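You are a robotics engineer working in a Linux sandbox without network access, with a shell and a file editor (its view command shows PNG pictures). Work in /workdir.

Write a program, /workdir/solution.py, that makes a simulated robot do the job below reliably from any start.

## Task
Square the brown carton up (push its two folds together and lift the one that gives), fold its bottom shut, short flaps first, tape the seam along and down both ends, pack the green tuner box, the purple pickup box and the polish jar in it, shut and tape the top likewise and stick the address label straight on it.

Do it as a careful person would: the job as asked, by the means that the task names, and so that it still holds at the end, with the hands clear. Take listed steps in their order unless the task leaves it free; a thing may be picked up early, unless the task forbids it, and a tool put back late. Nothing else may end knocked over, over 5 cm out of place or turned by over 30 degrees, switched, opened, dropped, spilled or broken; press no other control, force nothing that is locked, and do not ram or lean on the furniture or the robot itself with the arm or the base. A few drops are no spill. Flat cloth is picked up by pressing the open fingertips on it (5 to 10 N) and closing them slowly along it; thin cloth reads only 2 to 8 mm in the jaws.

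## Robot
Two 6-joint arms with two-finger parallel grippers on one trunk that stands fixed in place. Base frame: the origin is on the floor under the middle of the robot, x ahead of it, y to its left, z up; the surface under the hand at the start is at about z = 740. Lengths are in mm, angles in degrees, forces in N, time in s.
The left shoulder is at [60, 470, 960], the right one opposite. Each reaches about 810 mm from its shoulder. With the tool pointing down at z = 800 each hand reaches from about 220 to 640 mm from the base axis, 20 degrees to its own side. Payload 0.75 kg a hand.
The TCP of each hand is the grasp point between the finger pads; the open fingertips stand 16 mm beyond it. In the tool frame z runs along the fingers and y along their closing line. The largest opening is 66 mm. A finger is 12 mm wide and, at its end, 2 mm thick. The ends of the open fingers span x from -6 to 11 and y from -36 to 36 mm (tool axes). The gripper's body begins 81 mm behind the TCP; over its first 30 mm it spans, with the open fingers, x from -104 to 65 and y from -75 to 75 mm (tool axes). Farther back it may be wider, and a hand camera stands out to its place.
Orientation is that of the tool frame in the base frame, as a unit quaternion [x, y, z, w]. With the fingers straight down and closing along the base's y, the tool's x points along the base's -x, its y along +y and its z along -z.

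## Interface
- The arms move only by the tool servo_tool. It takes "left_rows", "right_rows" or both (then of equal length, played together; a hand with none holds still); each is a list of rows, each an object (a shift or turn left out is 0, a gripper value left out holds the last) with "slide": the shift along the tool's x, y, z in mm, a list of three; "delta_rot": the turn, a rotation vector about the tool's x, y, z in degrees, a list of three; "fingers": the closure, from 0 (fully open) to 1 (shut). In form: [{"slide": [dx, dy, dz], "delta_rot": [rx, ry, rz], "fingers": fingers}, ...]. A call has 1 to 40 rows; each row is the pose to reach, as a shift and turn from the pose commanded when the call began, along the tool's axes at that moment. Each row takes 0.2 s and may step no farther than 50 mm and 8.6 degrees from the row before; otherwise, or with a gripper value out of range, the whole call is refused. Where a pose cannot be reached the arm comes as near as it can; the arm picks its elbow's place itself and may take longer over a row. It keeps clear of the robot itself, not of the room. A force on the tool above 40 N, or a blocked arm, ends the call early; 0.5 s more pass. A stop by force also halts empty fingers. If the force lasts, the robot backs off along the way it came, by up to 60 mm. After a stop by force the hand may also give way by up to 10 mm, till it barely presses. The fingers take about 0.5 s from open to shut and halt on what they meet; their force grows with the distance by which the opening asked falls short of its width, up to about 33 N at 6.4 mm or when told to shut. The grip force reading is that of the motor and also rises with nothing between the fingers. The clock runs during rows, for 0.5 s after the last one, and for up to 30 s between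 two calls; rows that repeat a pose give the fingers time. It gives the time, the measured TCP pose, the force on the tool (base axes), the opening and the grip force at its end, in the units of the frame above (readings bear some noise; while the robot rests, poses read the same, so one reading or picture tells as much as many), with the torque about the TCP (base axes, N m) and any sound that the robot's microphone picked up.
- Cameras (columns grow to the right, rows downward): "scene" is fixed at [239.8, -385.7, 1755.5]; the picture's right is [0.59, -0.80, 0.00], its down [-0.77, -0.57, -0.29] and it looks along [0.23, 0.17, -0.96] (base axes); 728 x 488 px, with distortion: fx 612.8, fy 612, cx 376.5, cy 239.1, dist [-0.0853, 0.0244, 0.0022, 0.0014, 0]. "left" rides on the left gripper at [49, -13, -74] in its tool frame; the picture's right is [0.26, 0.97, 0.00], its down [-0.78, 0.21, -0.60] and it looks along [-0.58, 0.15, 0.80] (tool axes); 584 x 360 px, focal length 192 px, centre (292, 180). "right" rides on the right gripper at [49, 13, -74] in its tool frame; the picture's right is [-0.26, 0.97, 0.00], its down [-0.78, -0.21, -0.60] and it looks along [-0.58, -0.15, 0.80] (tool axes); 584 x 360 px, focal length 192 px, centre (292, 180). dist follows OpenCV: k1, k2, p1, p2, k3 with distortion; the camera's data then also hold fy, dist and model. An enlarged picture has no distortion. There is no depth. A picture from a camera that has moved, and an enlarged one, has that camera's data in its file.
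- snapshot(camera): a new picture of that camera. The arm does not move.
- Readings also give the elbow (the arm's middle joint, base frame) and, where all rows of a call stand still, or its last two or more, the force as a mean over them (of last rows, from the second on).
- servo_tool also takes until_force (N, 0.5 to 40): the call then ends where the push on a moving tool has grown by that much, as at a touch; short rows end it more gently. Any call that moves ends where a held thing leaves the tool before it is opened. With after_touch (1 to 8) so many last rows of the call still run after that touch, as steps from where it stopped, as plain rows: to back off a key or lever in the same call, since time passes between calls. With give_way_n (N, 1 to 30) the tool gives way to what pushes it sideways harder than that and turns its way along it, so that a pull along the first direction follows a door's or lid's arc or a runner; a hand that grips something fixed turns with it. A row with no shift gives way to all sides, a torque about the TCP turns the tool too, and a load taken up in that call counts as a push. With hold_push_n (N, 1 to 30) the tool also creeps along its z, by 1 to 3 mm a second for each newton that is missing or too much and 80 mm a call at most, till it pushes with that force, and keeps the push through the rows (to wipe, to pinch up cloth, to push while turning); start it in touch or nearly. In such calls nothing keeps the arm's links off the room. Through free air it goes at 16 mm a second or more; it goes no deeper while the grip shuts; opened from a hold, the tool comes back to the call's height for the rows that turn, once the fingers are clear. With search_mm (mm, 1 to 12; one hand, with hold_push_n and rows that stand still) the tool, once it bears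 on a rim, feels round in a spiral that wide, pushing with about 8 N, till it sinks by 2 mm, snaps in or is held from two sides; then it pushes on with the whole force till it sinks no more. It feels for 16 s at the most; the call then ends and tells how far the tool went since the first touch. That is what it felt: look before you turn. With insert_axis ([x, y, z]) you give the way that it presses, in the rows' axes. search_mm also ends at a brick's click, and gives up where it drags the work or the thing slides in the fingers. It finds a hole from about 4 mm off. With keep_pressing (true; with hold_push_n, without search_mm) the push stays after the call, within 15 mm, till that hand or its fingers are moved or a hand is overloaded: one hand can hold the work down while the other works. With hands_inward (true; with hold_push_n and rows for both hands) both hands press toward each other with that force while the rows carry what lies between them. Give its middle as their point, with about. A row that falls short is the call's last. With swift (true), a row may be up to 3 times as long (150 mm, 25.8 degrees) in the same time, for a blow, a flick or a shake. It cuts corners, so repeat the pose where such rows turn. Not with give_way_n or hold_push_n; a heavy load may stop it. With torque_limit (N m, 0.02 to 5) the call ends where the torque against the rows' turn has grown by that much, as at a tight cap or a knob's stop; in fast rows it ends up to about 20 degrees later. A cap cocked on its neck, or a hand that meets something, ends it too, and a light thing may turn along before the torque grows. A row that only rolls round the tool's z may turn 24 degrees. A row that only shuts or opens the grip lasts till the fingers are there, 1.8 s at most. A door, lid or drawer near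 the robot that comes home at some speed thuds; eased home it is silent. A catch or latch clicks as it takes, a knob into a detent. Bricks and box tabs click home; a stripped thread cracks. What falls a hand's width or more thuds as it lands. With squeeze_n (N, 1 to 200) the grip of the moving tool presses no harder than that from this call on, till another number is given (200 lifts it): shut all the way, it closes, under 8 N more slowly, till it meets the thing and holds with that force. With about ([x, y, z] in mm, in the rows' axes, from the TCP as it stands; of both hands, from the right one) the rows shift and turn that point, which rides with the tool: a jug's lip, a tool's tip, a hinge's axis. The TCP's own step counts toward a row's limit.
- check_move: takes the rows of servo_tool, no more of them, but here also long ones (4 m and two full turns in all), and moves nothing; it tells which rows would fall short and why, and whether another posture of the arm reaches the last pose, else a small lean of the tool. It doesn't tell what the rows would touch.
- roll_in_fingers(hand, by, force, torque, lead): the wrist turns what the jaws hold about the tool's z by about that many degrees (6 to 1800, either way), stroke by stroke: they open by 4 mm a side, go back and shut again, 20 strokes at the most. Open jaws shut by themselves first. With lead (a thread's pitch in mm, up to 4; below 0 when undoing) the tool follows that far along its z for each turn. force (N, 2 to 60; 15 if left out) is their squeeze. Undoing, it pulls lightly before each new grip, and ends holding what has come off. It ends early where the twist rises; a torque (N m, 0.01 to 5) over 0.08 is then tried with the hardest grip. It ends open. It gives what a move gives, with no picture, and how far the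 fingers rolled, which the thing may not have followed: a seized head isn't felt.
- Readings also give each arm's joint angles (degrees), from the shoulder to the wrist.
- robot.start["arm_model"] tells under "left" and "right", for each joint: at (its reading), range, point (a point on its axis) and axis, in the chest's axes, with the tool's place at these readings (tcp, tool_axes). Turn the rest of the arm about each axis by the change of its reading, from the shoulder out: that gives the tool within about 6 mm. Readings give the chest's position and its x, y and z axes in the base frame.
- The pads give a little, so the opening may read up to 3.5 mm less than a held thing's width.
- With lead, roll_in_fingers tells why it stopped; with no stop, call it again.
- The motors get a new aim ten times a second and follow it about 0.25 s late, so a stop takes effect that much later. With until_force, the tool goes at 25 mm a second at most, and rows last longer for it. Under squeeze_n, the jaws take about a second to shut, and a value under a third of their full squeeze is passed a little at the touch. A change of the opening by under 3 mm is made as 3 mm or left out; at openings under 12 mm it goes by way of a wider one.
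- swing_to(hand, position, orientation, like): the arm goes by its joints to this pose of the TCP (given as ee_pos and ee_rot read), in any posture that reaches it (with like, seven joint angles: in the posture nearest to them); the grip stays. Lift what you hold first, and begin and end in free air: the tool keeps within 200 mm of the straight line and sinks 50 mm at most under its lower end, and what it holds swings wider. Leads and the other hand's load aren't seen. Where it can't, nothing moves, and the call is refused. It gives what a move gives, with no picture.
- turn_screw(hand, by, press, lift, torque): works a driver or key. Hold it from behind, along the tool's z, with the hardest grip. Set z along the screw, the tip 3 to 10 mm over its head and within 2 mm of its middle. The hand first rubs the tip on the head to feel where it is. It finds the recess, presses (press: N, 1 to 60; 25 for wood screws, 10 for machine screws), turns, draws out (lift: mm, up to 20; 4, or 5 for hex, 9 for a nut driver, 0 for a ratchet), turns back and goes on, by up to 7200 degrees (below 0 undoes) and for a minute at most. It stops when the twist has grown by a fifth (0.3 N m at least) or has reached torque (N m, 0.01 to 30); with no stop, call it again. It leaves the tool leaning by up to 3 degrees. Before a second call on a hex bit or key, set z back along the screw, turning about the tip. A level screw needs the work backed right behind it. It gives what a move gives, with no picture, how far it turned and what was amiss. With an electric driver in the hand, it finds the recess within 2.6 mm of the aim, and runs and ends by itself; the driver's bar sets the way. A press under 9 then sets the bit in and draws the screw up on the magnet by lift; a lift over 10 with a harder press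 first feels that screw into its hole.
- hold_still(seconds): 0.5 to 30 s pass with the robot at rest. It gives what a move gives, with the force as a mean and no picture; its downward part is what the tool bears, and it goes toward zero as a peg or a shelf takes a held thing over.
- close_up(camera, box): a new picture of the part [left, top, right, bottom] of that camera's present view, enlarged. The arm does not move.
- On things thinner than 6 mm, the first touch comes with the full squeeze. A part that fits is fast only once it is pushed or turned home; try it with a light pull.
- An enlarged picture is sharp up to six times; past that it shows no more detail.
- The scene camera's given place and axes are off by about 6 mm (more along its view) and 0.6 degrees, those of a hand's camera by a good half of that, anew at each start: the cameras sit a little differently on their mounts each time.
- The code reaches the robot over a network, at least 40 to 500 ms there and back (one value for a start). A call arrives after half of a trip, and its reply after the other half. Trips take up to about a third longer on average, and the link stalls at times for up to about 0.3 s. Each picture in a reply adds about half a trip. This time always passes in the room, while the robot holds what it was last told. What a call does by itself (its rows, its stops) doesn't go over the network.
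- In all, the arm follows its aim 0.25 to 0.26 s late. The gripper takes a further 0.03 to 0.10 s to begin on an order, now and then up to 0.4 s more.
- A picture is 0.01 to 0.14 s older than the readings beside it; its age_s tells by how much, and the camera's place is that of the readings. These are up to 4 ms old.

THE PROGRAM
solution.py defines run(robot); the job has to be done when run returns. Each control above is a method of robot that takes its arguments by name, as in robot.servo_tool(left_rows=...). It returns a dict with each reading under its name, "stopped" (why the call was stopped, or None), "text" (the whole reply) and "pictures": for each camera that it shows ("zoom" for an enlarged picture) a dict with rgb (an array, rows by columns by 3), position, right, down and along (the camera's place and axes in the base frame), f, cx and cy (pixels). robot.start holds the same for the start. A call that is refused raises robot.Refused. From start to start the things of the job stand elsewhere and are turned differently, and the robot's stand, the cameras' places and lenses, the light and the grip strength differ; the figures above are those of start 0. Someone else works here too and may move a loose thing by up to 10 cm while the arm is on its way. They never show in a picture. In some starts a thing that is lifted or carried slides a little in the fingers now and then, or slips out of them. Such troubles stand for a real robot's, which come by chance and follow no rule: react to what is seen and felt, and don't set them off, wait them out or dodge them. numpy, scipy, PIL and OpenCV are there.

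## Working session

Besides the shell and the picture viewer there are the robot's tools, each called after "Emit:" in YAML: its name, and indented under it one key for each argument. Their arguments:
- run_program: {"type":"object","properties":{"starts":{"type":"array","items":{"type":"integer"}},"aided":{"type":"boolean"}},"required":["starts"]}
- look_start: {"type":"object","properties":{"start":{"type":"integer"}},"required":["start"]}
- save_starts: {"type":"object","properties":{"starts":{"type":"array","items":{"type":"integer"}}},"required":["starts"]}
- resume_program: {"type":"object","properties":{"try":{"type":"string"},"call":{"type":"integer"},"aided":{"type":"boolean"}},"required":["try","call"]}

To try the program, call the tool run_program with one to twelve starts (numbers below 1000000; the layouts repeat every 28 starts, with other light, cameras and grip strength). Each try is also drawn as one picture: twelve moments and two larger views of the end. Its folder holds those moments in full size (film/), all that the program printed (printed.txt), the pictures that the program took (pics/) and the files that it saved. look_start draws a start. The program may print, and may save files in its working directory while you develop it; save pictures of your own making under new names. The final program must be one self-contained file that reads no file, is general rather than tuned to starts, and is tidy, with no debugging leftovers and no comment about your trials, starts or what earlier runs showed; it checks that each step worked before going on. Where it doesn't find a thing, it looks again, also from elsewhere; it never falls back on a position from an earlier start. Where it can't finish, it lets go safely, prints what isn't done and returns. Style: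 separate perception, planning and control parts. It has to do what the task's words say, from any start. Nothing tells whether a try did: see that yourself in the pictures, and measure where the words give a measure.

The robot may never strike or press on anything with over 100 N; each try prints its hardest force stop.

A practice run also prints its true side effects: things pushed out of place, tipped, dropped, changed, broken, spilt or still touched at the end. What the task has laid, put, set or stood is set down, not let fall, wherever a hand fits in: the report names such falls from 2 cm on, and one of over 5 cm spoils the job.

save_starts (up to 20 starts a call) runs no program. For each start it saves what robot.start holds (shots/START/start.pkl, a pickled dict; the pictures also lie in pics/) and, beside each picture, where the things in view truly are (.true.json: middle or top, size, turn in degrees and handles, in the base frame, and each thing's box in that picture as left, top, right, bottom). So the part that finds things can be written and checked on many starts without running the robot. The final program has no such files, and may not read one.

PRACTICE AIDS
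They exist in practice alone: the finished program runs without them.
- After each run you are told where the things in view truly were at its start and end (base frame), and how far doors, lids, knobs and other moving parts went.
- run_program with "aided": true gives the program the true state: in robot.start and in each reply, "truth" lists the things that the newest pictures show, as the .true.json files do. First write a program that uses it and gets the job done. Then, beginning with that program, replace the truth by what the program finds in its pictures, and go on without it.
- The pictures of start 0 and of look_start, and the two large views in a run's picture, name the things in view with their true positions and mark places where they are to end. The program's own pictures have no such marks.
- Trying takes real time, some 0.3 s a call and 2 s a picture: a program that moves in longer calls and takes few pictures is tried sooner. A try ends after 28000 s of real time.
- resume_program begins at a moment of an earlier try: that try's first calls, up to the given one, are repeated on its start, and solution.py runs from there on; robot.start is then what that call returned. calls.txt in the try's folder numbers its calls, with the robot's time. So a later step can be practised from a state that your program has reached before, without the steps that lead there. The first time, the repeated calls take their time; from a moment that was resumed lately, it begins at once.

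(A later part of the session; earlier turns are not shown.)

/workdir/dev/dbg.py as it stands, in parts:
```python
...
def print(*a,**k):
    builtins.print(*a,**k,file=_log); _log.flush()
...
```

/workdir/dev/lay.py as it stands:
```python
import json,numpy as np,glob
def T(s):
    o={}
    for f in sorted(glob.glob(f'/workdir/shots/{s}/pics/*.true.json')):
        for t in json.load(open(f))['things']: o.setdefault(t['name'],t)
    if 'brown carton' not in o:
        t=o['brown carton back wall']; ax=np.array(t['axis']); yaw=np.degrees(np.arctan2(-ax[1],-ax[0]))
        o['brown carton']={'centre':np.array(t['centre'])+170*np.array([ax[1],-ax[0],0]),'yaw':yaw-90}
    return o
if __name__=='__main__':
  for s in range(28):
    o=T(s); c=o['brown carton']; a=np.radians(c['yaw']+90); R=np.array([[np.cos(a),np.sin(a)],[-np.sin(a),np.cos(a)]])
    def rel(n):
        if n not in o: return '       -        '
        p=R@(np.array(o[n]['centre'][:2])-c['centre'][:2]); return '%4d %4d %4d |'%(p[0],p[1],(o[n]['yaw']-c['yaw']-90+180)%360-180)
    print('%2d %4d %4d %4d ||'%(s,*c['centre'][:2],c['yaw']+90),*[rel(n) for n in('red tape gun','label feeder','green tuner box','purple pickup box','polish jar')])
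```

View /workdir/tmp/m.jpg

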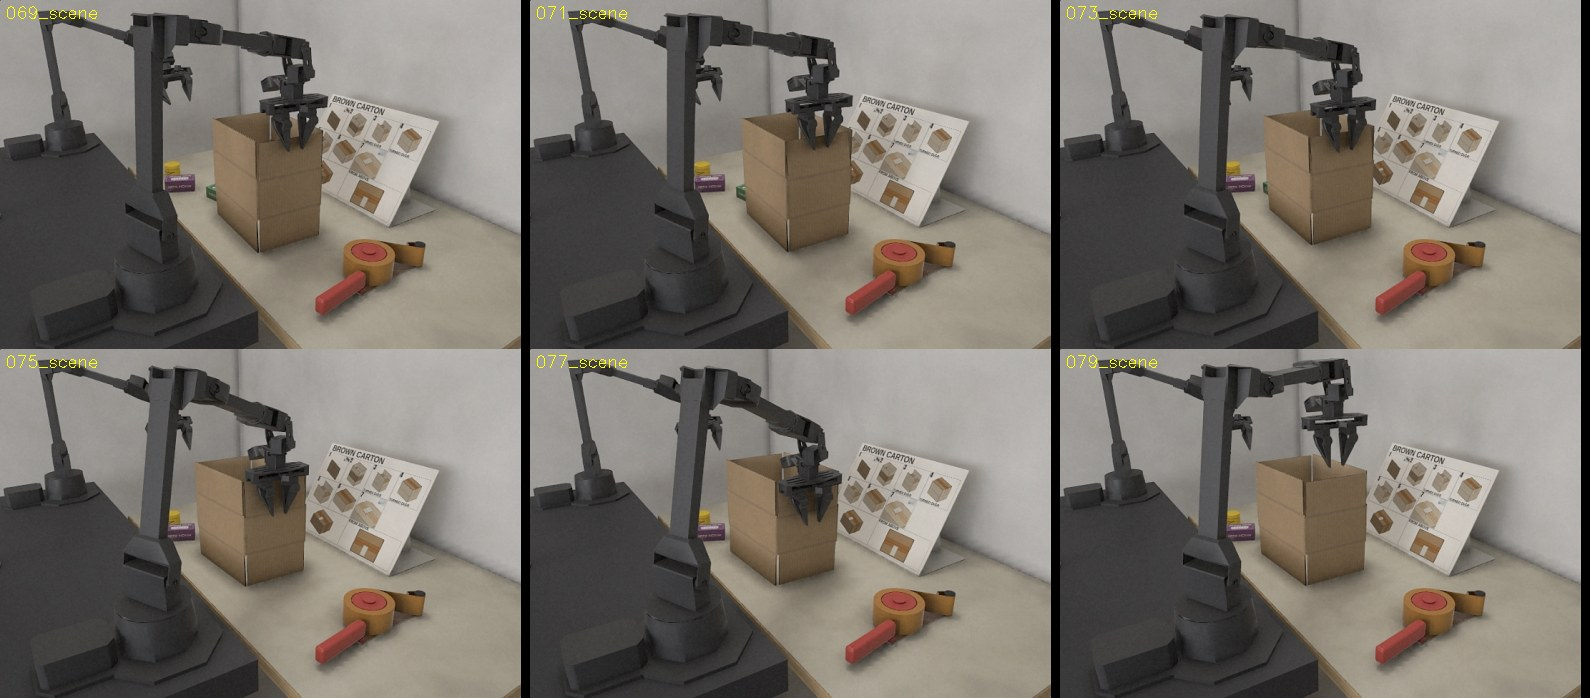

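```bash
cd /workdir; ls; ls dev runs | head -80; cat dev/base.py
```

```text
__pycache__
dev
dry.py
lg.sh
mk.py
mk.sh
pics
runs
shots
sim.sh
solution.py
start0
tmp
dev:
base.py
base_old.py
camerr.py
dbg.py
e1.py
e2.py
e3.py
e4.py
e5.py
fitcam.py
fitcam2.py
fitj.py
fitj2.py
gun0.py
gungeo.py
lay.py
mont.py
viewcal.py

runs:
003_start0
004_start4
005_start4
006_start4
007_start4
008_start4
009_start4
010_start4
011_start4
012_start4
013_start4
014_start4
015_start4
016_start4
017_start11
017_start2
017_start4
018_start4
019_start4
020_start4
021_start4
022_start4
023_start4
import re

import numpy as np
import cv2
from scipy.optimize import least_squares
from scipy.spatial.transform import Rotation

HANDS = ('left', 'right')
SIDE = {'left': 1.0, 'right': -1.0}
TABLE = 740.0
X, Y, Z = np.eye(3)


def vec(*a):
    return np.array(a, float)


def unit(v):
    v = np.asarray(v, float)
    return v / np.linalg.norm(v)


def rot(axis, deg):
    return Rotation.from_rotvec(unit(axis) * np.radians(deg)).as_matrix()


def rotvec(R):
    return np.degrees(Rotation.from_matrix(R).as_rotvec())


def from_rotvec(v):
    return Rotation.from_rotvec(np.radians(v)).as_matrix()


def pose(p=(0, 0, 0), R=None):
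    T = np.eye(4)
    T[:3, 3] = p
    if R is not None:
        T[:3, :3] = R
    return T


def inv(T):
    return pose(-T[:3, :3].T @ T[:3, 3], T[:3, :3].T)


def apply(T, P):
    return np.asarray(P, float) @ T[:3, :3].T + T[:3, 3]


def shifted(T, d):
    return pose(T[:3, 3] + d, T[:3, :3])


def aim(along, closing):
    """Tool axes with the fingers along one direction and the jaws' line nearest to another."""
    z = unit(along)
    y = unit(np.asarray(closing, float) - z * np.dot(closing, z))
    return np.column_stack([np.cross(y, z), y, z])


def blend(A, B, t):
    return pose(A[:3, 3] * (1 - t) + B[:3, 3] * t,
                A[:3, :3] @ from_rotvec(t * rotvec(A[:3, :3].T @ B[:3, :3])))


def gap(A, B):
    return np.linalg.norm(A[:3, 3] - B[:3, 3]), np.linalg.norm(rotvec(A[:3, :3].T @ B[:3, :3]))


LOW = vec(-175, -104, 2, -175, -105, -175)
HIGH = vec(175, 70, 178, 175, 126, 175)
UPPER, FORE, HAND = vec(60, 0, 300), 300.0, 200.0


def rz(d):
    c, s = np.cos(np.radians(d)), np.sin(np.radians(d))
    return np.array([[c, -s, 0], [s, c, 0], [0, 0, 1.0]])


def ry(d):
    c, s = np.cos(np.radians(d)), np.sin(np.radians(d))
    return np.array([[c, 0, s], [0, 1.0, 0], [-s, 0, c]])


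def links(hand, q):
    """Frames of the upper arm, the forearm, the wrist and the tool."""
    s = SIDE[hand]
    base = rz(-s * q[0])
    upper = pose((60, 470 * s, 960), base @ ry(q[1]))
    fore = pose(apply(upper, UPPER), base @ ry(q[1] + q[2]))
    wrist = pose(apply(fore, (0, 0, FORE)), fore[:3, :3] @ rz(-s * q[3]) @ ry(q[4]))
    tool = pose(apply(wrist, (0, 0, HAND)), wrist[:3, :3] @ rz(-s * q[5]))
    return upper, fore, wrist, tool


def forward(hand, q):
    return links(hand, q)[3]


def postures(hand, T):
    """Joint angles that give a tool pose, whether within the joints' ranges or not."""
    s = SIDE[hand]
    w = T[:3, 3] - HAND * T[:3, 2] - (60, 470 * s, 960)
    q1 = -s * np.degrees(np.arctan2(w[1], w[0]))
    r, a = np.hypot(w[0], w[1]), np.linalg.norm(UPPER)
    d = np.hypot(r, w[2])
    c = (d * d - a * a - FORE * FORE) / (2 * a * FORE)
    if abs(c) > 1:
        return []
    bend = np.arccos(c)
    lean = np.arctan2(r, w[2]) - np.arctan2(FORE * np.sin(bend), a + FORE * np.cos(bend))
    crank = np.arctan2(UPPER[0], UPPER[2])
    q2, q3 = np.degrees(lean - crank), np.degrees(bend + crank)
    M = (rz(-s * q1) @ ry(q2 + q3)).T @ T[:3, :3]
    out = []
    for k in (1, -1):
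        q5 = k * np.degrees(np.arccos(np.clip(M[2, 2], -1, 1)))
        q4 = np.degrees(np.arctan2(k * M[1, 2], k * M[0, 2]))
        q6 = np.degrees(np.arctan2(k * M[2, 1], -k * M[2, 0]))
        out.append(vec(q1, q2, q3, -s * q4, q5, -s * q6))
    return out


def margin(q):
    return float(np.min(np.minimum(q - LOW, HIGH - q)))


def posture(hand, T, near=None):
    qs = [q for q in postures(hand, T) if margin(q) > 0]
    if not qs:
        return None
    near = np.zeros(6) if near is None else near
    return min(qs, key=lambda q: np.abs(q - near)[3:].sum())


def line(A, B, mm=30.0, deg=7.0):
    d, a = gap(A, B)
    n = max(1, int(np.ceil(max(d / mm, a / deg))))
    return [blend(A, B, (i + 1) / n) for i in range(n)]


class Trouble(Exception):
    """A step that did not work."""


def follow(hand, path, q):
    """The joint angles along a path for an arm that begins at q; None where it is out of reach."""
    out = []
    for T in path:
        qs = postures(hand, T)
        if not qs:
            return None
        q = min(qs, key=lambda c: np.abs(c - q)[3:].sum())
        out.append(q)
    return np.array(out)


STIFFNESS = vec(2.5, 5.0, 4.0, 1.0, 1.5, 0.5)


def torques(hand, q, loads):
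    """Joint torques in N m from forces, each given as (link, point in the link's frame, force)."""
    frames, s = links(hand, q), SIDE[hand]
    upper, fore, wrist, tool = frames
    axes = np.array([-s * Z, upper[:3, 1], upper[:3, 1], -s * fore[:3, 2], wrist[:3, 1], -s * tool[:3, 2]])
    points = np.array([F[:3, 3] for F in (upper, upper, fore, wrist, wrist, tool)])
    total = np.zeros(6)
    for link, point, force in loads:
        n = (2, 4, 5, 6)[link]
        total[:n] += (axes * np.cross(apply(frames[link], point) - points, force)).sum(1)[:n] / 1000
    return total


WEIGHTS = [(0, (20, 0, 205), -7.75 * Z), (1, (0, 0, 186), -7.16 * Z), (2, (0, 0, 46), -1.13 * Z), (3, (-5, 0, -90), -5.89 * Z)]


class Arm:
    """One arm: where it truly is, where it is wanted, and the order that makes up for offsets, sag and friction."""

    def __init__(self, hand):
        self.hand = hand
        self.offset = np.zeros(6)
        self.bias = np.zeros(6)
        self.drag = np.zeros(6)
        self.push, self.point, self.load = np.zeros(3), vec(0, 0, 16), []
        self.read = self.want = self.sent = None

    @property
    def q(self):
        return self.read + self.offset

    @property
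    def at(self):
        return forward(self.hand, self.q)

    @property
    def goal(self):
        return forward(self.hand, self.want)

    @property
    def lag(self):
        return self.goal[:3, 3] - self.at[:3, 3]

    def stay(self):
        self.want, self.sent, self.drag, self.push = self.q, forward(self.hand, self.read), np.zeros(6), np.zeros(3)

    def order(self, q, drag, push):
        weight = torques(self.hand, q, WEIGHTS)
        sag = vec(0, 0.17, -0.1, 0, 0, 0) - vec(0, 0.25, 0, 0.79, 1.0, 0) * weight
        friction = vec(0.2, 0.56 + 0.07 * abs(weight[1]), 0.4, 0.23, 0.24, 0.2)
        effort = torques(self.hand, q, [(3, self.point, push)] + self.load) / STIFFNESS
        return np.clip(q - self.offset + sag + effort + self.bias + drag * friction, LOW + 0.3, HIGH - 0.3)

    def orders(self, qs, pushes):
        want, drag, out = self.want, self.drag, []
        for q, push in zip(qs, pushes):
            drag = np.clip(drag + (q - want) / 0.25, -1, 1)
            want = q
            out.append((want, drag, push, forward(self.hand, self.order(q, drag, push))))
        return out


class Rig:
    """The two arms, driven by true poses."""

    def __init__(self, robot):
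        self.robot = robot
        self.arm = {h: Arm(h) for h in HANDS}
        self.take(robot.start)
        for arm in self.arm.values():
            arm.stay()

    def take(self, reply):
        self.reply = reply
        for h, arm in self.arm.items():
            arm.read = np.delete(np.array(reply[h + '_joint angles'], float), 2)
            arm.force = np.array(reply.get(h + '_mean force', reply[h + '_force']), float)
            arm.width = reply[h + '_grip_width']
        return reply

    def goal(self, hand):
        return self.arm[hand].goal

    def at(self, hand):
        return self.arm[hand].at

    def play(self, paths, fingers=None, **options):
        """Takes the hands through their poses, one pose a row."""
        joints = {}
        for h, path in paths.items():
            qs = follow(h, path, self.arm[h].want)
            if qs is None or min(margin(q) for q in qs) < 0 or np.abs(np.diff(np.vstack([self.arm[h].want, qs]), axis=0)).max() > 90:
                print('unreachable', h, None if qs is None else np.vstack([self.arm[h].want, qs]).round().astype(int))
                raise Trouble('the %s hand cannot reach' % h)
            joints[h] = list(qs)
        return self.drive(joints, fingers, **options)

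    def drive(self, joints, fingers=None, push=None, **options):
        """Plays joint angles; push gives the force that a hand is to exert at the end, or one for each row."""
        n, plan = max(len(qs) for qs in joints.values()), {}
        for h, qs in joints.items():
            arm = self.arm[h]
            forces = np.asarray((push or {}).get(h, arm.push), float)
            forces = np.linspace(arm.push, forces, n + 1)[1:] if forces.ndim == 1 else forces
            plan[h] = arm.orders(qs + qs[-1:] * (n - len(qs)), forces)
        steps, last = [], {h: self.arm[h].sent for h in plan}
        for i in range(n):
            k = max(len(line(last[h], plan[h][i][3], 48.0, 8.3)) for h in plan)
            steps += [{h: (*plan[h][i][:3], blend(last[h], plan[h][i][3], (j + 1) / k)) for h in plan} for j in range(k)]
            last = {h: plan[h][i][3] for h in plan}
        for first in range(0, len(steps), 40):
            part, rows = steps[first:first + 40], {}
            for h in plan:
                moves = [inv(self.arm[h].sent) @ step[h][3] for step in part]
                grip = {'fingers': float(fingers[h])} if fingers and h in fingers else {}
                rows[h + '_rows'] = [{'slide': D[:3, 3].tolist(), 'delta_rot': rotvec(D[:3, :3]).tolist(), **grip} for D in moves]
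            reply = self.take(self.robot.servo_tool(**rows, **options))
            stop = reply['stopped']
            row = re.search(r'row (\d+)', stop or '')
            for h in plan:
                arm = self.arm[h]
                arm.want, arm.drag, arm.push, arm.sent = part[min(int(row.group(1)), len(part)) - 1 if row else -1][h]
                if stop and (len(plan) == 1 or h in stop or not row):
                    arm.stay()
            if stop:
                break
        return reply

    def move(self, hand, *targets, mm=30.0, deg=7.0, fingers=None, push=None, **options):
        path = route(self.goal(hand), targets, mm, deg)
        return self.play({hand: path}, None if fingers is None else {hand: fingers}, push=None if push is None else {hand: push}, **options)

    def both(self, L, R, mm=30.0, deg=7.0, fingers=None, **options):
        ends = {'left': L, 'right': R}
        n = max(len(line(self.goal(h), T, mm, deg)) for h, T in ends.items())
        return self.play({h: [blend(self.goal(h), T, (i + 1) / n) for i in range(n)] for h, T in ends.items()}, fingers, **options)

    def grip(self, hand, closure, rows=3, **options):
        return self.drive({hand: [self.arm[hand].want] * rows}, {hand: closure}, **options)

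    def swing(self, hand, q):
        arm = self.arm[hand]
        drag = np.clip((q - arm.q) / 0.25, -1, 1)
        order = arm.order(q, drag, np.zeros(3))
        T = forward(hand, order)
        reply = self.take(self.robot.swing_to(hand=hand, position=T[:3, 3].tolist(), like=np.insert(order, 2, 0.0).tolist(),
                                              orientation=Rotation.from_matrix(T[:3, :3]).as_quat().tolist()))
        arm.want, arm.drag, arm.push, arm.sent = q, drag, np.zeros(3), T
        if reply['stopped']:
            arm.stay()
        return reply

    def trim(self, hand):
        """In free air: takes what the arm still lags, as under a load, into its later orders."""
        arm = self.arm[hand]
        arm.bias = np.clip(arm.bias + arm.want - arm.q, -6, 6)


def route(A, targets, mm=30.0, deg=7.0):
    path = []
    for B in targets:
        path += line(A, B, mm, deg)
        A = B
    return path


def tip_pose(P, R):
    """The tool pose that has the fingertips' middle at P."""
    return pose(np.asarray(P, float) - 16.0 * R[:, 2], R)


def joint_line(hand, qa, qb, deg=5.0):
    n = max(1, int(np.ceil(np.abs(qb - qa).max() / deg)))
    while True:
        path = [forward(hand, qa + (qb - qa) * i / n) for i in range(n + 1)]
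        if all(d < 45 and a < 8 for d, a in (gap(A, B) for A, B in zip(path, path[1:]))):
            return path[1:]
        n += 1
```

```bash
cd /workdir; cat dev/dbg.py dev/gun0.py dev/e4.py; cat mk.py dry.py sim.sh lg.sh
```

```text
import pickle, time
np.set_printoptions(precision=1, suppress=True, linewidth=200)
def show(rig, tag=''):
    r=rig.reply
    s='[%s] t=%.1f stop=%s'%(tag,r['t'],r['stopped'])
    for h in HANDS:
        A=rig.arm[h]
        s+='\n   %s read tip %s lag %s rot %s F %s w %.1f q %s'%(h[0],apply(A.at,(0,0,16)).round().astype(int),A.lag.round().astype(int),rotvec(A.goal[:3,:3]@A.at[:3,:3].T).round().astype(int),A.force.round().astype(int),A.width,A.q.round().astype(int))
    extra=[l for l in r['text'].split('\n') if not l.startswith(('left_','right_','t:','chest','left joints','right joints'))]
    if extra: s+='\n   '+' | '.join(extra)
    print(s)
def truth(r, full=False):
    o=[]
    for t in r.get('truth',[]) if isinstance(r.get('truth'),list) else r.get('truth',{}).get('things',[]):
        n=t['name'].replace('brown carton','C')
        if 'now' in t: o.append('%s=%d'%(n.replace('C ','').replace(' flap','').replace('bottom','B').replace('top','T'),t['now']))
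        elif n in('C','red tape gun') or full: o.append('%s %s yaw %s tilt %s'%(n,t.get('centre'),t.get('yaw'),t.get('tilt')))
    print('   truth:','; '.join(o))
def snap(rig, cam='scene', box=None):
    r=rig.robot.snapshot(camera=cam) if box is None else rig.robot.close_up(camera=cam,box=list(box))
    truth(r); MEMO['truth']=things(r); _dump(rig)
    return r
def zoom_at(rig, P, half, cam='scene'):
    p=rig.robot.start['pictures']['scene'] if cam=='scene' and 'scene' in rig.robot.start.get('pictures',{}) else None
    if p is None:
        if cam=='scene':
            if not hasattr(rig,'_sc'): rig._sc=rig.robot.snapshot(camera='scene')['pictures']['scene']
            p=rig._sc
    d=np.asarray(P,float)-p['position']; z=d@p['along']
    u=p['cx']+p['f']*(d@p['right'])/z; v=p['cy']+p['f']*(d@p['down'])/z; h=half*p['f']/z
    H,W=p['rgb'].shape[:2]
    return snap(rig,cam,[int(max(0,u-1.49*h)),int(max(0,v-h)),int(min(W,u+1.49*h)),int(min(H,v+h))])
import sys, builtins
_log=open('log.txt','w')
def print(*a,**k):
    builtins.print(*a,**k,file=_log); _log.flush()
def tilt(d,a): return unit(-Z*np.cos(np.radians(a))+unit(d)*np.sin(np.radians(a)))
def resync(rig):
    for h in HANDS:
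        pass
import base64
RESUME=None
_states=open('states.pkl','wb')
MEMO={}
def _dump(rig):
    pickle.dump((rig.reply['t'],{'arms':{h:dict(a.__dict__) for h,a in rig.arm.items()},'memo':MEMO}),_states); _states.flush()
def _wrap(name):
    f=getattr(Rig,name)
    def g(self,*a,**k):
        r=f(self,*a,**k); _dump(self); return r
    setattr(Rig,name,g)
_wrap('drive'); _wrap('swing')
OFF4={'left':vec(2.0,-0.1,0.7,-2.4,-4.45,2.9),'right':vec(0.37,0.15,-0.07,-0.75,-0.08,-3.17)}
def start(robot,off=OFF4):
    rig=Rig(robot)
    for h in HANDS: rig.arm[h].offset=off[h].copy(); rig.arm[h].stay()
    if RESUME:
        st=pickle.loads(base64.b64decode(RESUME))
        if 'cmd' in st:
            for h in HANDS: rig.arm[h].sent=st['cmd'][h]
        else:
            for h in HANDS: rig.arm[h].__dict__.update(st['arms'][h])
            MEMO.update(st['memo'])
        rig.take(robot.start); _dump(rig)
    return rig
def things(r):
    t=r.get('truth',[]); return t if isinstance(t,list) else t.get('things',[])
def carton_truth(r):
    T={t['name'].replace('brown carton ','').replace(' flap',''):t for t in things(r)}
    A=[];B=[]
    M={'left bottom':(121.75,0,-47),'right bottom':(-121.75,0,-47),'left top':(121.75,0,47),'right top':(-121.75,0,47),
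       'front bottom':(0,-86.75,-51),'front top':(0,-86.75,51),'back bottom':(0,86.75,-51),'back top':(0,86.75,51)}
    for k,m in M.items():
        if k in T: A.append(m); B.append(T[k]['pivot'])
    for k,m in {'brown carton':(0,-86.75,0),'left wall':(121.75,0,0),'right wall':(-121.75,0,0),'back wall':(0,86.75,0)}.items():
        if k in T: A.append(m); B.append(T[k]['centre'])
    A=np.array(A,float);B=np.array(B,float)
    R=Rotation.align_vectors(B-B.mean(0),A-A.mean(0))[0].as_matrix()
    C=pose(B.mean(0)-R@A.mean(0),R)
    print('   carton at',C[:3,3],'ex',(R[:,0]*100).round(),'ez',(R[:,2]*100).round())
    return C
def way(az,down): return vec(np.cos(np.radians(az))*np.cos(np.radians(down)),np.sin(np.radians(az))*np.cos(np.radians(down)),-np.sin(np.radians(down)))
def level(az,down,roll=0): return aim(way(az,down),way(az+90,0))@rz(roll)
def upright(C):
    """level frame of a standing carton: x along the seam toward the left, z up, origin on the hinge plane of the upper short flaps"""
    ex=C[:3,0]*np.sign(C[1,0]); ex=unit(ex*(1,1,0))
    return pose(C[:3,3]+47*Z,np.column_stack([ex,np.cross(Z,ex),Z]))
ROLLER=vec(105.7,-62.3,0)
GT=pose((-80,-22.5,-5),np.diag([-1.0,1,-1]))
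def gun_up(P,psi,lean):
    """gun pose with the roller's centre at P, tool azimuth psi, handle leaning toward travel by lean"""
    a=vec(np.cos(np.radians(psi)),np.sin(np.radians(psi)),0); w=-a
    R=np.column_stack([-Z,np.cross(w,-Z),w])@rz(lean)
    return pose(np.asarray(P,float)-R@ROLLER,R)
def GTd(d,u=-80): return pose((u,-22.5,-3),ry(-d)@np.diag([-1.0,1,-1]))
def run(robot):
    rig=start(robot)
    r=snap(rig); U=upright(carton_truth(r))
    def H(a,r=62,off=8):
        s,c=np.sin(np.radians(a)),np.cos(np.radians(a))
        return U@tip_pose((-121.75+r*s-off*c,0,r*c+2*s),aim(-Z,Y))
    rig.move('right',tip_pose((425,-345,1050),level(0,100)))
    T=H(-25); rig.move('right',shifted(T,(0,0,75)),T,fingers=0.5); show(rig,'beside')
    a0=-25
    for a in (0,20,45,90,135):
        rig.play({'right':[H(x) for x in np.arange(a0+5,a+1,5)]}); a0=a; show(rig,'a %d'%a); carton_truth(snap(rig))
    rig.move('right',shifted(H(135),(0,20,160)),mm=12); show(rig,'off'); carton_truth(snap(rig))
#!/usr/bin/env python3
"""mk.py file... [@try:call]  -> solution.py"""
import sys,glob,pickle,base64,py_compile
src=''; res=None
for a in sys.argv[1:]:
    if a.startswith('@'): res=a[1:].split(':')
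    else: src+=open('/workdir/dev/'+a+'.py').read()+'\n'
if res:
    d=glob.glob('/workdir/runs/%03d_*'%int(res[0]))[0]
    t=[float(l.split()[1]) for l in open(d+'/calls.txt') if l.split()[0]==res[1]][0]
    best=None
    with open(d+'/states.pkl','rb') as f:
        try:
            while True:
                s=pickle.load(f)
                if s[0]<=t+0.06: best=s
        except EOFError: pass
    print('resume',d,'t',t,'state t',best[0])
    src+='\nRESUME=%r\n'%base64.b64encode(pickle.dumps(best[1]))
open('/workdir/solution.py','w').write(src)
compile(src,'solution.py','exec')
#!/usr/bin/env python3
import os,sys,json,glob; os.chdir('/workdir/tmp')
g={'__name__':'sol'}; exec(open('/workdir/solution.py').read(),g)
np,pickle,base64=g['np'],g['pickle'],g['base64']
class Mock:
    def __init__(s):
        s.t=0
        if g['RESUME']:
            st=pickle.loads(base64.b64decode(g['RESUME'])); s.sent={h:st['arms'][h]['sent'] for h in g['HANDS']}; s.q={h:st['arms'][h]['read'] for h in g['HANDS']}; s.truth=st['memo'].get('truth',[])
        else:
            d=pickle.load(open('/workdir/shots/4/start.pkl','rb')); s.q={h:np.delete(np.array(d[h+'_joint angles']),2) for h in g['HANDS']}; s.sent={h:g['forward'](h,s.q[h]) for h in g['HANDS']}
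            s.truth=json.load(open('/workdir/shots/4/pics/000_scene.true.json'))['things']
        if os.path.exists('/workdir/tmp/truth.pkl') and not s.truth: s.truth=pickle.load(open('/workdir/tmp/truth.pkl','rb'))
        s.pics=pickle.load(open('/workdir/shots/4/start.pkl','rb'))['pictures']; s.start=s.reply()
    def reply(s):
        r={'t':s.t,'stopped':None,'text':'','truth':s.truth,'pictures':dict(s.pics,zoom=s.pics['scene'])}
        for h in g['HANDS']: r.update({h+'_joint angles':np.insert(s.q[h],2,0),h+'_force':[0,0,0],h+'_torque':[0,0,0],h+'_grip_width':22.0})
        return r
    def servo_tool(s,**k):
        for h in g['HANDS']:
            for row in k.get(h+'_rows',[]):
                T=s.sent[h]@g['pose'](row['slide'],g['from_rotvec'](row['delta_rot'])); q=g['follow'](h,[T],s.q[h])
                if q is None: print('short',h)
                else: s.q[h]=q[0]
            if h+'_rows' in k: s.sent[h]=T; n=len(k[h+'_rows'])
        s.t+=0.2*n+0.8; return s.reply()
    def swing_to(s,hand,position,orientation,like):
        s.sent[hand]=g['pose'](position,g['Rotation'].from_quat(orientation).as_matrix()); s.q[hand]=np.delete(np.array(like),2); s.t+=3; return s.reply()
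    def snapshot(s,**k): return s.reply()
    close_up=hold_still=snapshot
try: g['run'](Mock()); print('dry ok')
except Exception as e:
    import traceback; print(''.join(traceback.format_exc().splitlines(True)[-8:])[-700:]); os.system('tail -22 log.txt | cut -c1-170'); open('/workdir/solution.py','a').write('\n'); sys.exit(1)
if len(sys.argv)>1: os.system("grep -E '^\\[|read' log.txt | grep -v '%s read' | cut -c1-170 | paste - - | sed 's/lag.* w / /; s/stop=None//'"%{'r':'l','l':'r'}[sys.argv[1]])
#!/bin/bash
# offline: evaluate python with solution.py loaded
cd /workdir/tmp; python3 -c "
exec(open('/workdir/solution.py').read())
from builtins import print
np.set_printoptions(precision=0,suppress=True)
$1"
#!/bin/bash
# lg.sh [l|r|b] [w]: log of the last run; l/r keep one hand; w keeps wall and flap angles
f=$(ls -d /workdir/runs/* | tail -1)/log.txt
case "$1" in r) x="  l read";; l) x="  r read";; *) x="zzzz";; esac
if [ "$2" = w ]; then grep -v -E "stops so|times; it has|$x" $f; else grep -v -E "stops so|times; it has|$x" $f | sed 's/ \?\(left\|right\|back\|front\) [a-zA-Z]*=[-0-9]*;\?//g'; fi | sed 's/ stop=None//' | awk '/^\[/{printf "%s",$0;next}{print}'
```

View /workdir/start0/pics/000_scene.png

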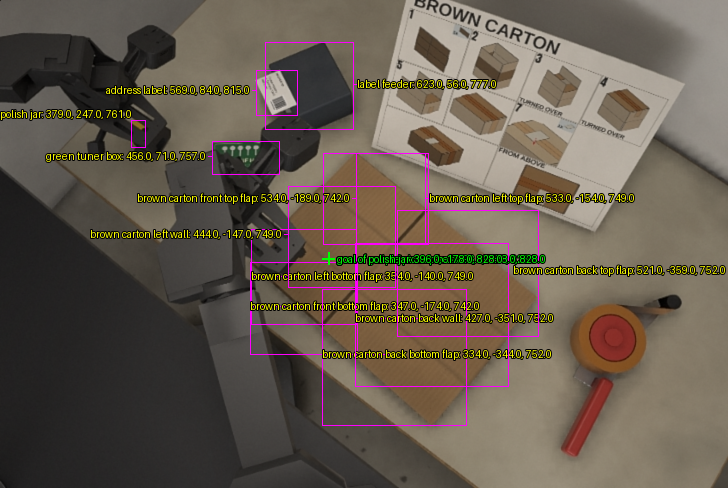

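```bash
cd /workdir; python3 -c "
import json
d=json.load(open('shots/4/pics/000_scene.true.json'))
for t in d['things']: print({k:v for k,v in t.items() if k!='box'})
"; python3 dev/lay.py | head -40; ls runs/021_start4 runs/021_start4/pics; cat dev/mont.py
```

```text
{'name': 'brown carton', 'centre': [445.0, -115.0, 742.0], 'size': [240.0, 101.0, 4.0], 'yaw': -90.0, 'tilt': 0, 'foot_top_z': [740.0, 743.0]}
{'name': 'green tuner box', 'centre': [444.0, 108.0, 757.0], 'size': [115.0, 50.0, 34.0], 'yaw': 102.0, 'tilt': 0, 'foot_top_z': [740.0, 774.0]}
{'name': 'brown carton inside', 'top': [400.0, -115.0, 828.0], 'size': [228.0, 158.0], 'yaw': -90.0}
{'name': 'purple pickup box', 'centre': [332.0, 126.0, 759.0], 'size': [90.0, 52.0, 38.0], 'yaw': 155.0, 'tilt': 0, 'foot_top_z': [740.0, 778.0]}
{'name': 'polish jar', 'centre': [353.0, 249.0, 761.0], 'size': [52.0, 52.0, 42.0], 'yaw': -56.0, 'tilt': 0, 'foot_top_z': [740.0, 782.0]}
{'name': 'address label', 'centre': [516.0, 125.0, 815.0], 'size': [76.0, 46.0, 0.0], 'yaw': -90.0, 'tilt': 0, 'foot_top_z': [815.0, 816.0]}
{'name': 'label feeder', 'centre': [576.0, 125.0, 777.0], 'size': [120.0, 118.0, 75.0], 'yaw': -90.0, 'tilt': 0, 'foot_top_z': [740.0, 815.0]}
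{'name': 'brown carton left bottom flap', 'centre': [355.0, -80.0, 749.0], 'handles': [[320.0, -107.0, 750.0]], 'moves': 'turns', 'axis': [0.0, -1.0, 0.03], 'pivot': [398.0, -80.0, 749.0], 'now': 0.0, 'shut_open': [90.0, 0.0]}
{'name': 'brown carton front bottom flap', 'centre': [351.0, -115.0, 742.0], 'handles': [[316.0, -76.0, 742.0]], 'moves': 'turns', 'axis': [0.0, 1.0, 0.0], 'pivot': [394.0, -115.0, 742.0], 'now': 0.0, 'shut_open': [90.0, 0.0]}
{'name': 'brown carton back bottom flap', 'centre': [351.0, -285.0, 752.0], 'handles': [[316.0, -324.0, 752.0]], 'moves': 'turns', 'axis': [0.0, -1.0, 0.0], 'pivot': [394.0, -285.0, 752.0], 'now': 0.0, 'shut_open': [90.0, 0.0]}
{'name': 'brown carton left wall', 'centre': [445.0, -80.0, 749.0], 'moves': 'turns', 'axis': [-1.0, 0.0, 0.0], 'pivot': [445.0, -165.0, 750.0], 'now': 2.0, 'shut_open': [90.0, 0.0]}
{'name': 'brown carton back wall', 'centre': [445.0, -285.0, 752.0], 'moves': 'turns', 'axis': [-1.0, 0.0, 0.0], 'pivot': [445.0, -405.0, 750.0], 'now': 178.0, 'shut_open': [90.0, 0.0]}
{'name': 'brown carton right bottom flap', 'centre': [355.0, -320.0, 745.0], 'handles': [[320.0, -293.0, 744.0]], 'moves': 'turns', 'axis': [0.0, 1.0, -0.03], 'pivot': [398.0, -320.0, 745.0], 'now': -0.0, 'shut_open': [90.0, 0.0]}
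{'name': 'brown carton right wall', 'centre': [445.0, -320.0, 745.0], 'moves': 'turns', 'axis': [-1.0, 0.0, 0.0], 'pivot': [445.0, -235.0, 743.0], 'now': 2.0, 'shut_open': [90.0, 0.0]}
{'name': 'brown carton left top flap', 'centre': [535.0, -80.0, 749.0], 'handles': [[570.0, -80.0, 749.0]], 'moves': 'turns', 'axis': [0.0, 1.0, -0.03], 'pivot': [492.0, -80.0, 749.0], 'now': 0.0, 'shut_open': [90.0, 0.0]}
{'name': 'brown carton front top flap', 'centre': [539.0, -115.0, 742.0], 'handles': [[574.0, -115.0, 742.0]], 'moves': 'turns', 'axis': [0.0, -1.0, 0.0], 'pivot': [496.0, -115.0, 742.0], 'now': 0.0, 'shut_open': [90.0, 0.0]}
 0  441 -182   -5 ||        -          160  252 -112 |   -7  253  -47 | -146  203  167 |  -99  421  -59 |
 1  399 -238   -8 ||  155 -353    3 |  186  296  -63 |   21  255 -123 | -122  420   -7 | -108  298   41 |
 2  445 -165    0 ||        -          131  240  -90 |   27  198  -90 | -113  339  177 | -116  428  124 |
 3  454 -214    8 ||        -                -           87  489  140 |   23  219  -95 |   43  367  -17 |
 4  445 -115    0 ||        -          131  240  -90 |   -1  223  102 | -113  241  155 |  -92  364  -56 |
 5  491  -70    5 ||        -          194  278 -116 |   74  244  -95 |  -35  228  -27 |   26  392 -124 |
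 6  481 -186  -16 ||        -           44  278  -68 | -182  199 -128 | -122  414 -112 | -240  353  -19 |
 7  453 -126  -12 ||        -          160  284 -101 |  -46  328   -9 | -112  179  159 |    1  222 -139 |
 8  508 -140   -4 ||        -                -          -65  353   75 | -113  170   21 | -177  443   -8 |
 9  484 -125  -10 ||        -           51  214  -79 | -110  227  -69 | -213  242  147 | -187  350 -171 |
10  427 -159   18 ||        -                -          173  196  -22 |   67  292  148 |  137  382  106 |
11  445  -15    0 ||        -          131  240  -90 |  -22  287   80 | -139  171  -14 | -131  415   41 |
12  415 -204   -7 ||        -           57  308  -50 | -151  321  -58 |  -99  203   -4 |    0  471 -142 |
13  494  -43    5 ||        -          117  219 -121 |  -50  213   47 | -171  185   61 | -118  336 -161 |
14  474  -68    5 ||        -                -          -28  365   56 | -123  213   81 |  -40  224   18 |
15  414 -246   -6 ||        -          140  307  -69 |  -32  355 -177 |  -82  240  -61 |   -1  476  -51 |
16  357  -65    0 ||        -          260  184  -81 |   61  186    0 |  -47  222  -82 |   88  339  -12 |
17  484 -185   -1 ||        -                -            5  219 -143 | -120  229   75 | -113  337  -51 |
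18  384 -204    1 ||        -           70  207 -102 |  -34  402 -110 |  -77  200  115 |   54  371  178 |
19  318 -164   20 ||        -          219  167  -93 |  198  342   33 |   83  191   72 |  127  457  -72 |
20  476 -261   12 ||        -                -           13  287   99 |  166  393  -74 |   14  456  -83 |
21  484 -165   20 ||        -          247  221  -95 |  182  397 -175 |  104  252   44 |   74  436 -101 |
22  500 -167  -25 ||        -                -         -169  250   17 | -159  133 -137 | -237  354  -41 |
23  435 -151    6 ||        -                -           44  381  149 |  -90  342  -69 |   12  211   22 |
24  363 -106    4 ||        -          260  270 -100 |   49  244  147 |  101  383  -53 |  -45  364  156 |
25  445 -115    0 ||        -                -           -2  205  -86 | -130  255 -128 | -115  391 -111 |
26  505 -252  -13 ||        -           69  285  -74 |  -39  243  -63 | -149  240  -78 | -174  403  -27 |
27  479  -93   16 ||        -          128  259 -119 |  -18  239 -105 |  -91  324  174 |   46  413  -29 |
runs/021_start4:
calls.txt
film
film.png
log.txt
pics
printed.txt
solution.py
states.pkl

runs/021_start4/pics:
040_zoom.json
040_zoom.png
041_scene.json
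041_scene.png
046_scene.json
046_scene.png
049_scene.json
049_scene.png
051_scene.json
051_scene.png
053_scene.json
053_scene.png
055_scene.json
055_scene.png
058_scene.json
058_scene.png
import sys,glob,cv2,numpy as np,os
# usage: mont.py rundir [cols] [width] [filter...]
d=sys.argv[1]; d=d if os.path.isdir(d) else sorted(glob.glob('/workdir/runs/%03d_*'%int(d)))[0] if d!='last' else sorted(glob.glob('/workdir/runs/*'))[-1]
cols=int(sys.argv[2]); w=int(sys.argv[3]); sel=sys.argv[4:]
fs=[f for f in sorted(glob.glob(d+'/pics/*.png')) if not os.path.basename(f).startswith('000')]
if sel:
    out=[]
    for s in sel:
        if ':' in s: out+=fs[slice(*[int(a) if a else None for a in s.split(':')])]
        else: out+=[f for f in fs if s in os.path.basename(f)]
    fs=out
h=int(w*0.66); ims=[]
for f in fs:
    im=cv2.imread(f); k=min(w/im.shape[1],h/im.shape[0]); im=cv2.resize(im,None,fx=k,fy=k,interpolation=cv2.INTER_AREA)
    im=(255*(im/255.)**0.75).astype(np.uint8)
    c=np.zeros((h,w,3),np.uint8); c[:im.shape[0],:im.shape[1]]=im[:h,:w]
    cv2.putText(c,os.path.basename(f)[:-4],(5,18),0,0.55,(0,255,255),1); ims.append(c)
while len(ims)%cols: ims.append(np.zeros_like(ims[0]))
cv2.imwrite('/workdir/tmp/m.jpg',np.vstack([np.hstack(ims[i:i+cols]) for i in range(0,len(ims),cols)]),[1,88]); print(d,len(fs))
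```

View /workdir/runs/021_start4/film.png

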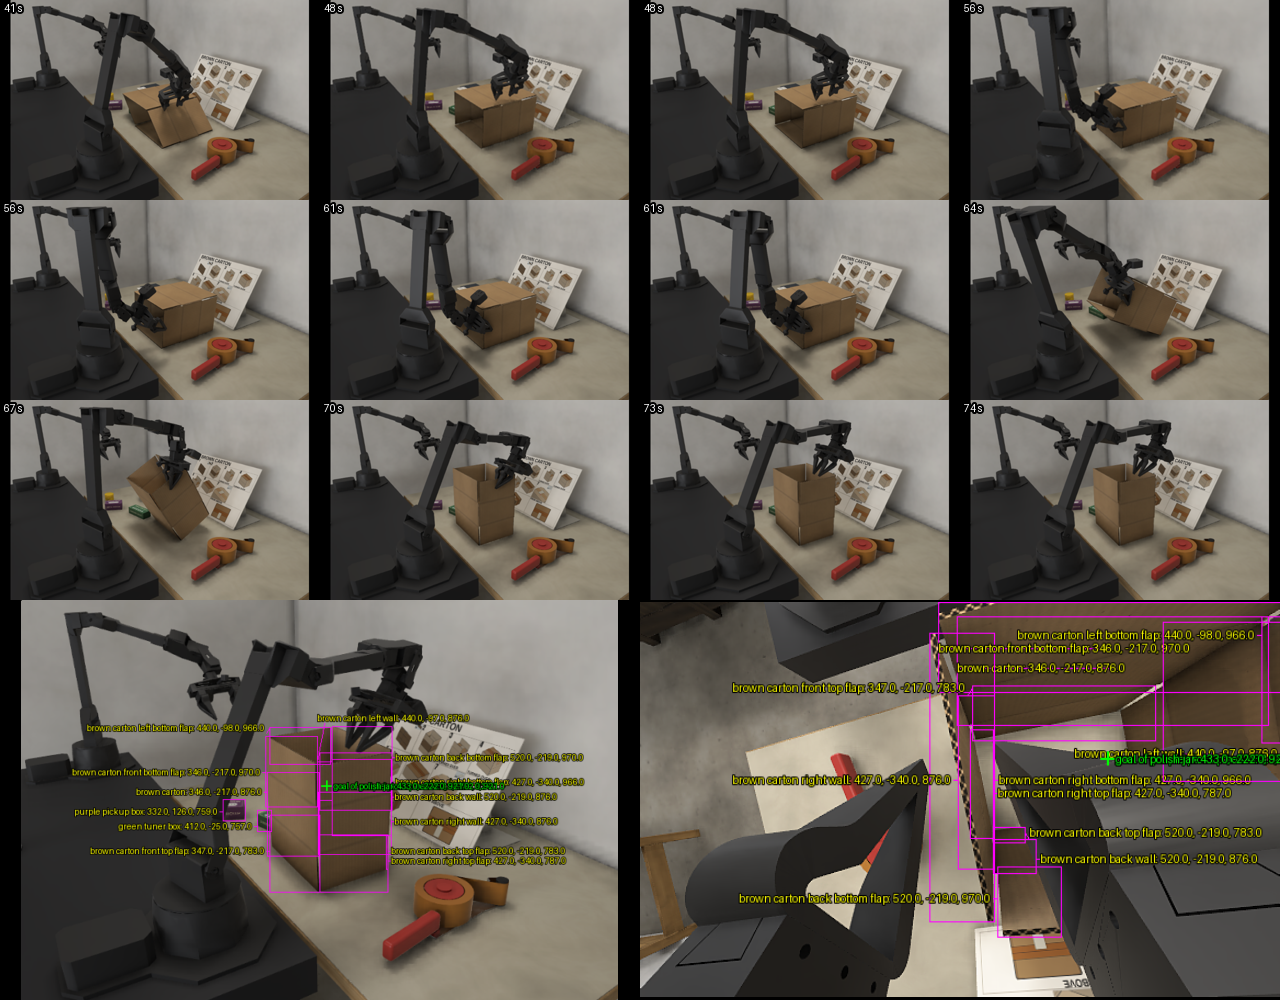

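```bash
cd /workdir; sed -n '/^def run/,$p' runs/021_start4/solution.py | cut -c1-220 | grep -v RESUME; cat runs/021_start4/printed.txt | tail -20 | cut -c1-400; sed -n '/^def run/,$p' runs/011_start4/solution.py | cut -c1-220 | grep -v RESUME
```

```text
def run(robot):
    rig=start(robot); show(rig,'resume')
    r=snap(rig); C=carton_truth(r); c=C[:3,3]
    g=vec(-105,-122,0)
    def H(cx,cy,phi,back=0,up=0,t=35):
        a=np.radians(phi); z=740+132*np.sin(a)+88.5*np.cos(a)+up
        T=pose((cx,cy,z),ry(phi))@pose(g,level(0,t))
        return T@pose((0,0,-back))
    rig.move('right',shifted(rig.goal('right'),(0,0,70)),fingers=0)
    T=shifted(H(c[0],c[1],0,55),(15,0,160)); rig.swing('right',postures('right',T)[0]); show(rig,'above')
    rig.move('right',shifted(H(c[0],c[1],0,55),(0,0,100)),H(c[0],c[1],0,55),mm=15); show(rig,'before'); carton_truth(snap(rig))
    rig.move('right',H(c[0],c[1],0),mm=10); rig.grip('right',1); show(rig,'gripped'); carton_truth(snap(rig))
    def go(a,b):
        rig.play({'right':[H(c[0]+(430-c[0])*p/90,c[1]+(-215-c[1])*p/90,p,0,6*np.sin(np.radians(p))) for p in np.arange(a+3,b+1,3)]}); show(rig,'turned %d'%b); carton_truth(snap(rig))
    go(0,30); go(30,60); go(60,90)
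    rig.grip('right',0.5); rig.move('right',H(430,-215,90,0,60),mm=10); show(rig,'off'); carton_truth(snap(rig))


def run(robot):
    rig=start(robot); show(rig,'resume')
    BOX=(200,150,560,390)
    T=rig.cmd['right']
    rig.move('right',shifted(T,(0,-25,25)),shifted(T,(0,-60,45)),shifted(T,(0,-90,90)),mm=5); show(rig,'up')
    snap(rig,'scene',BOX)
```

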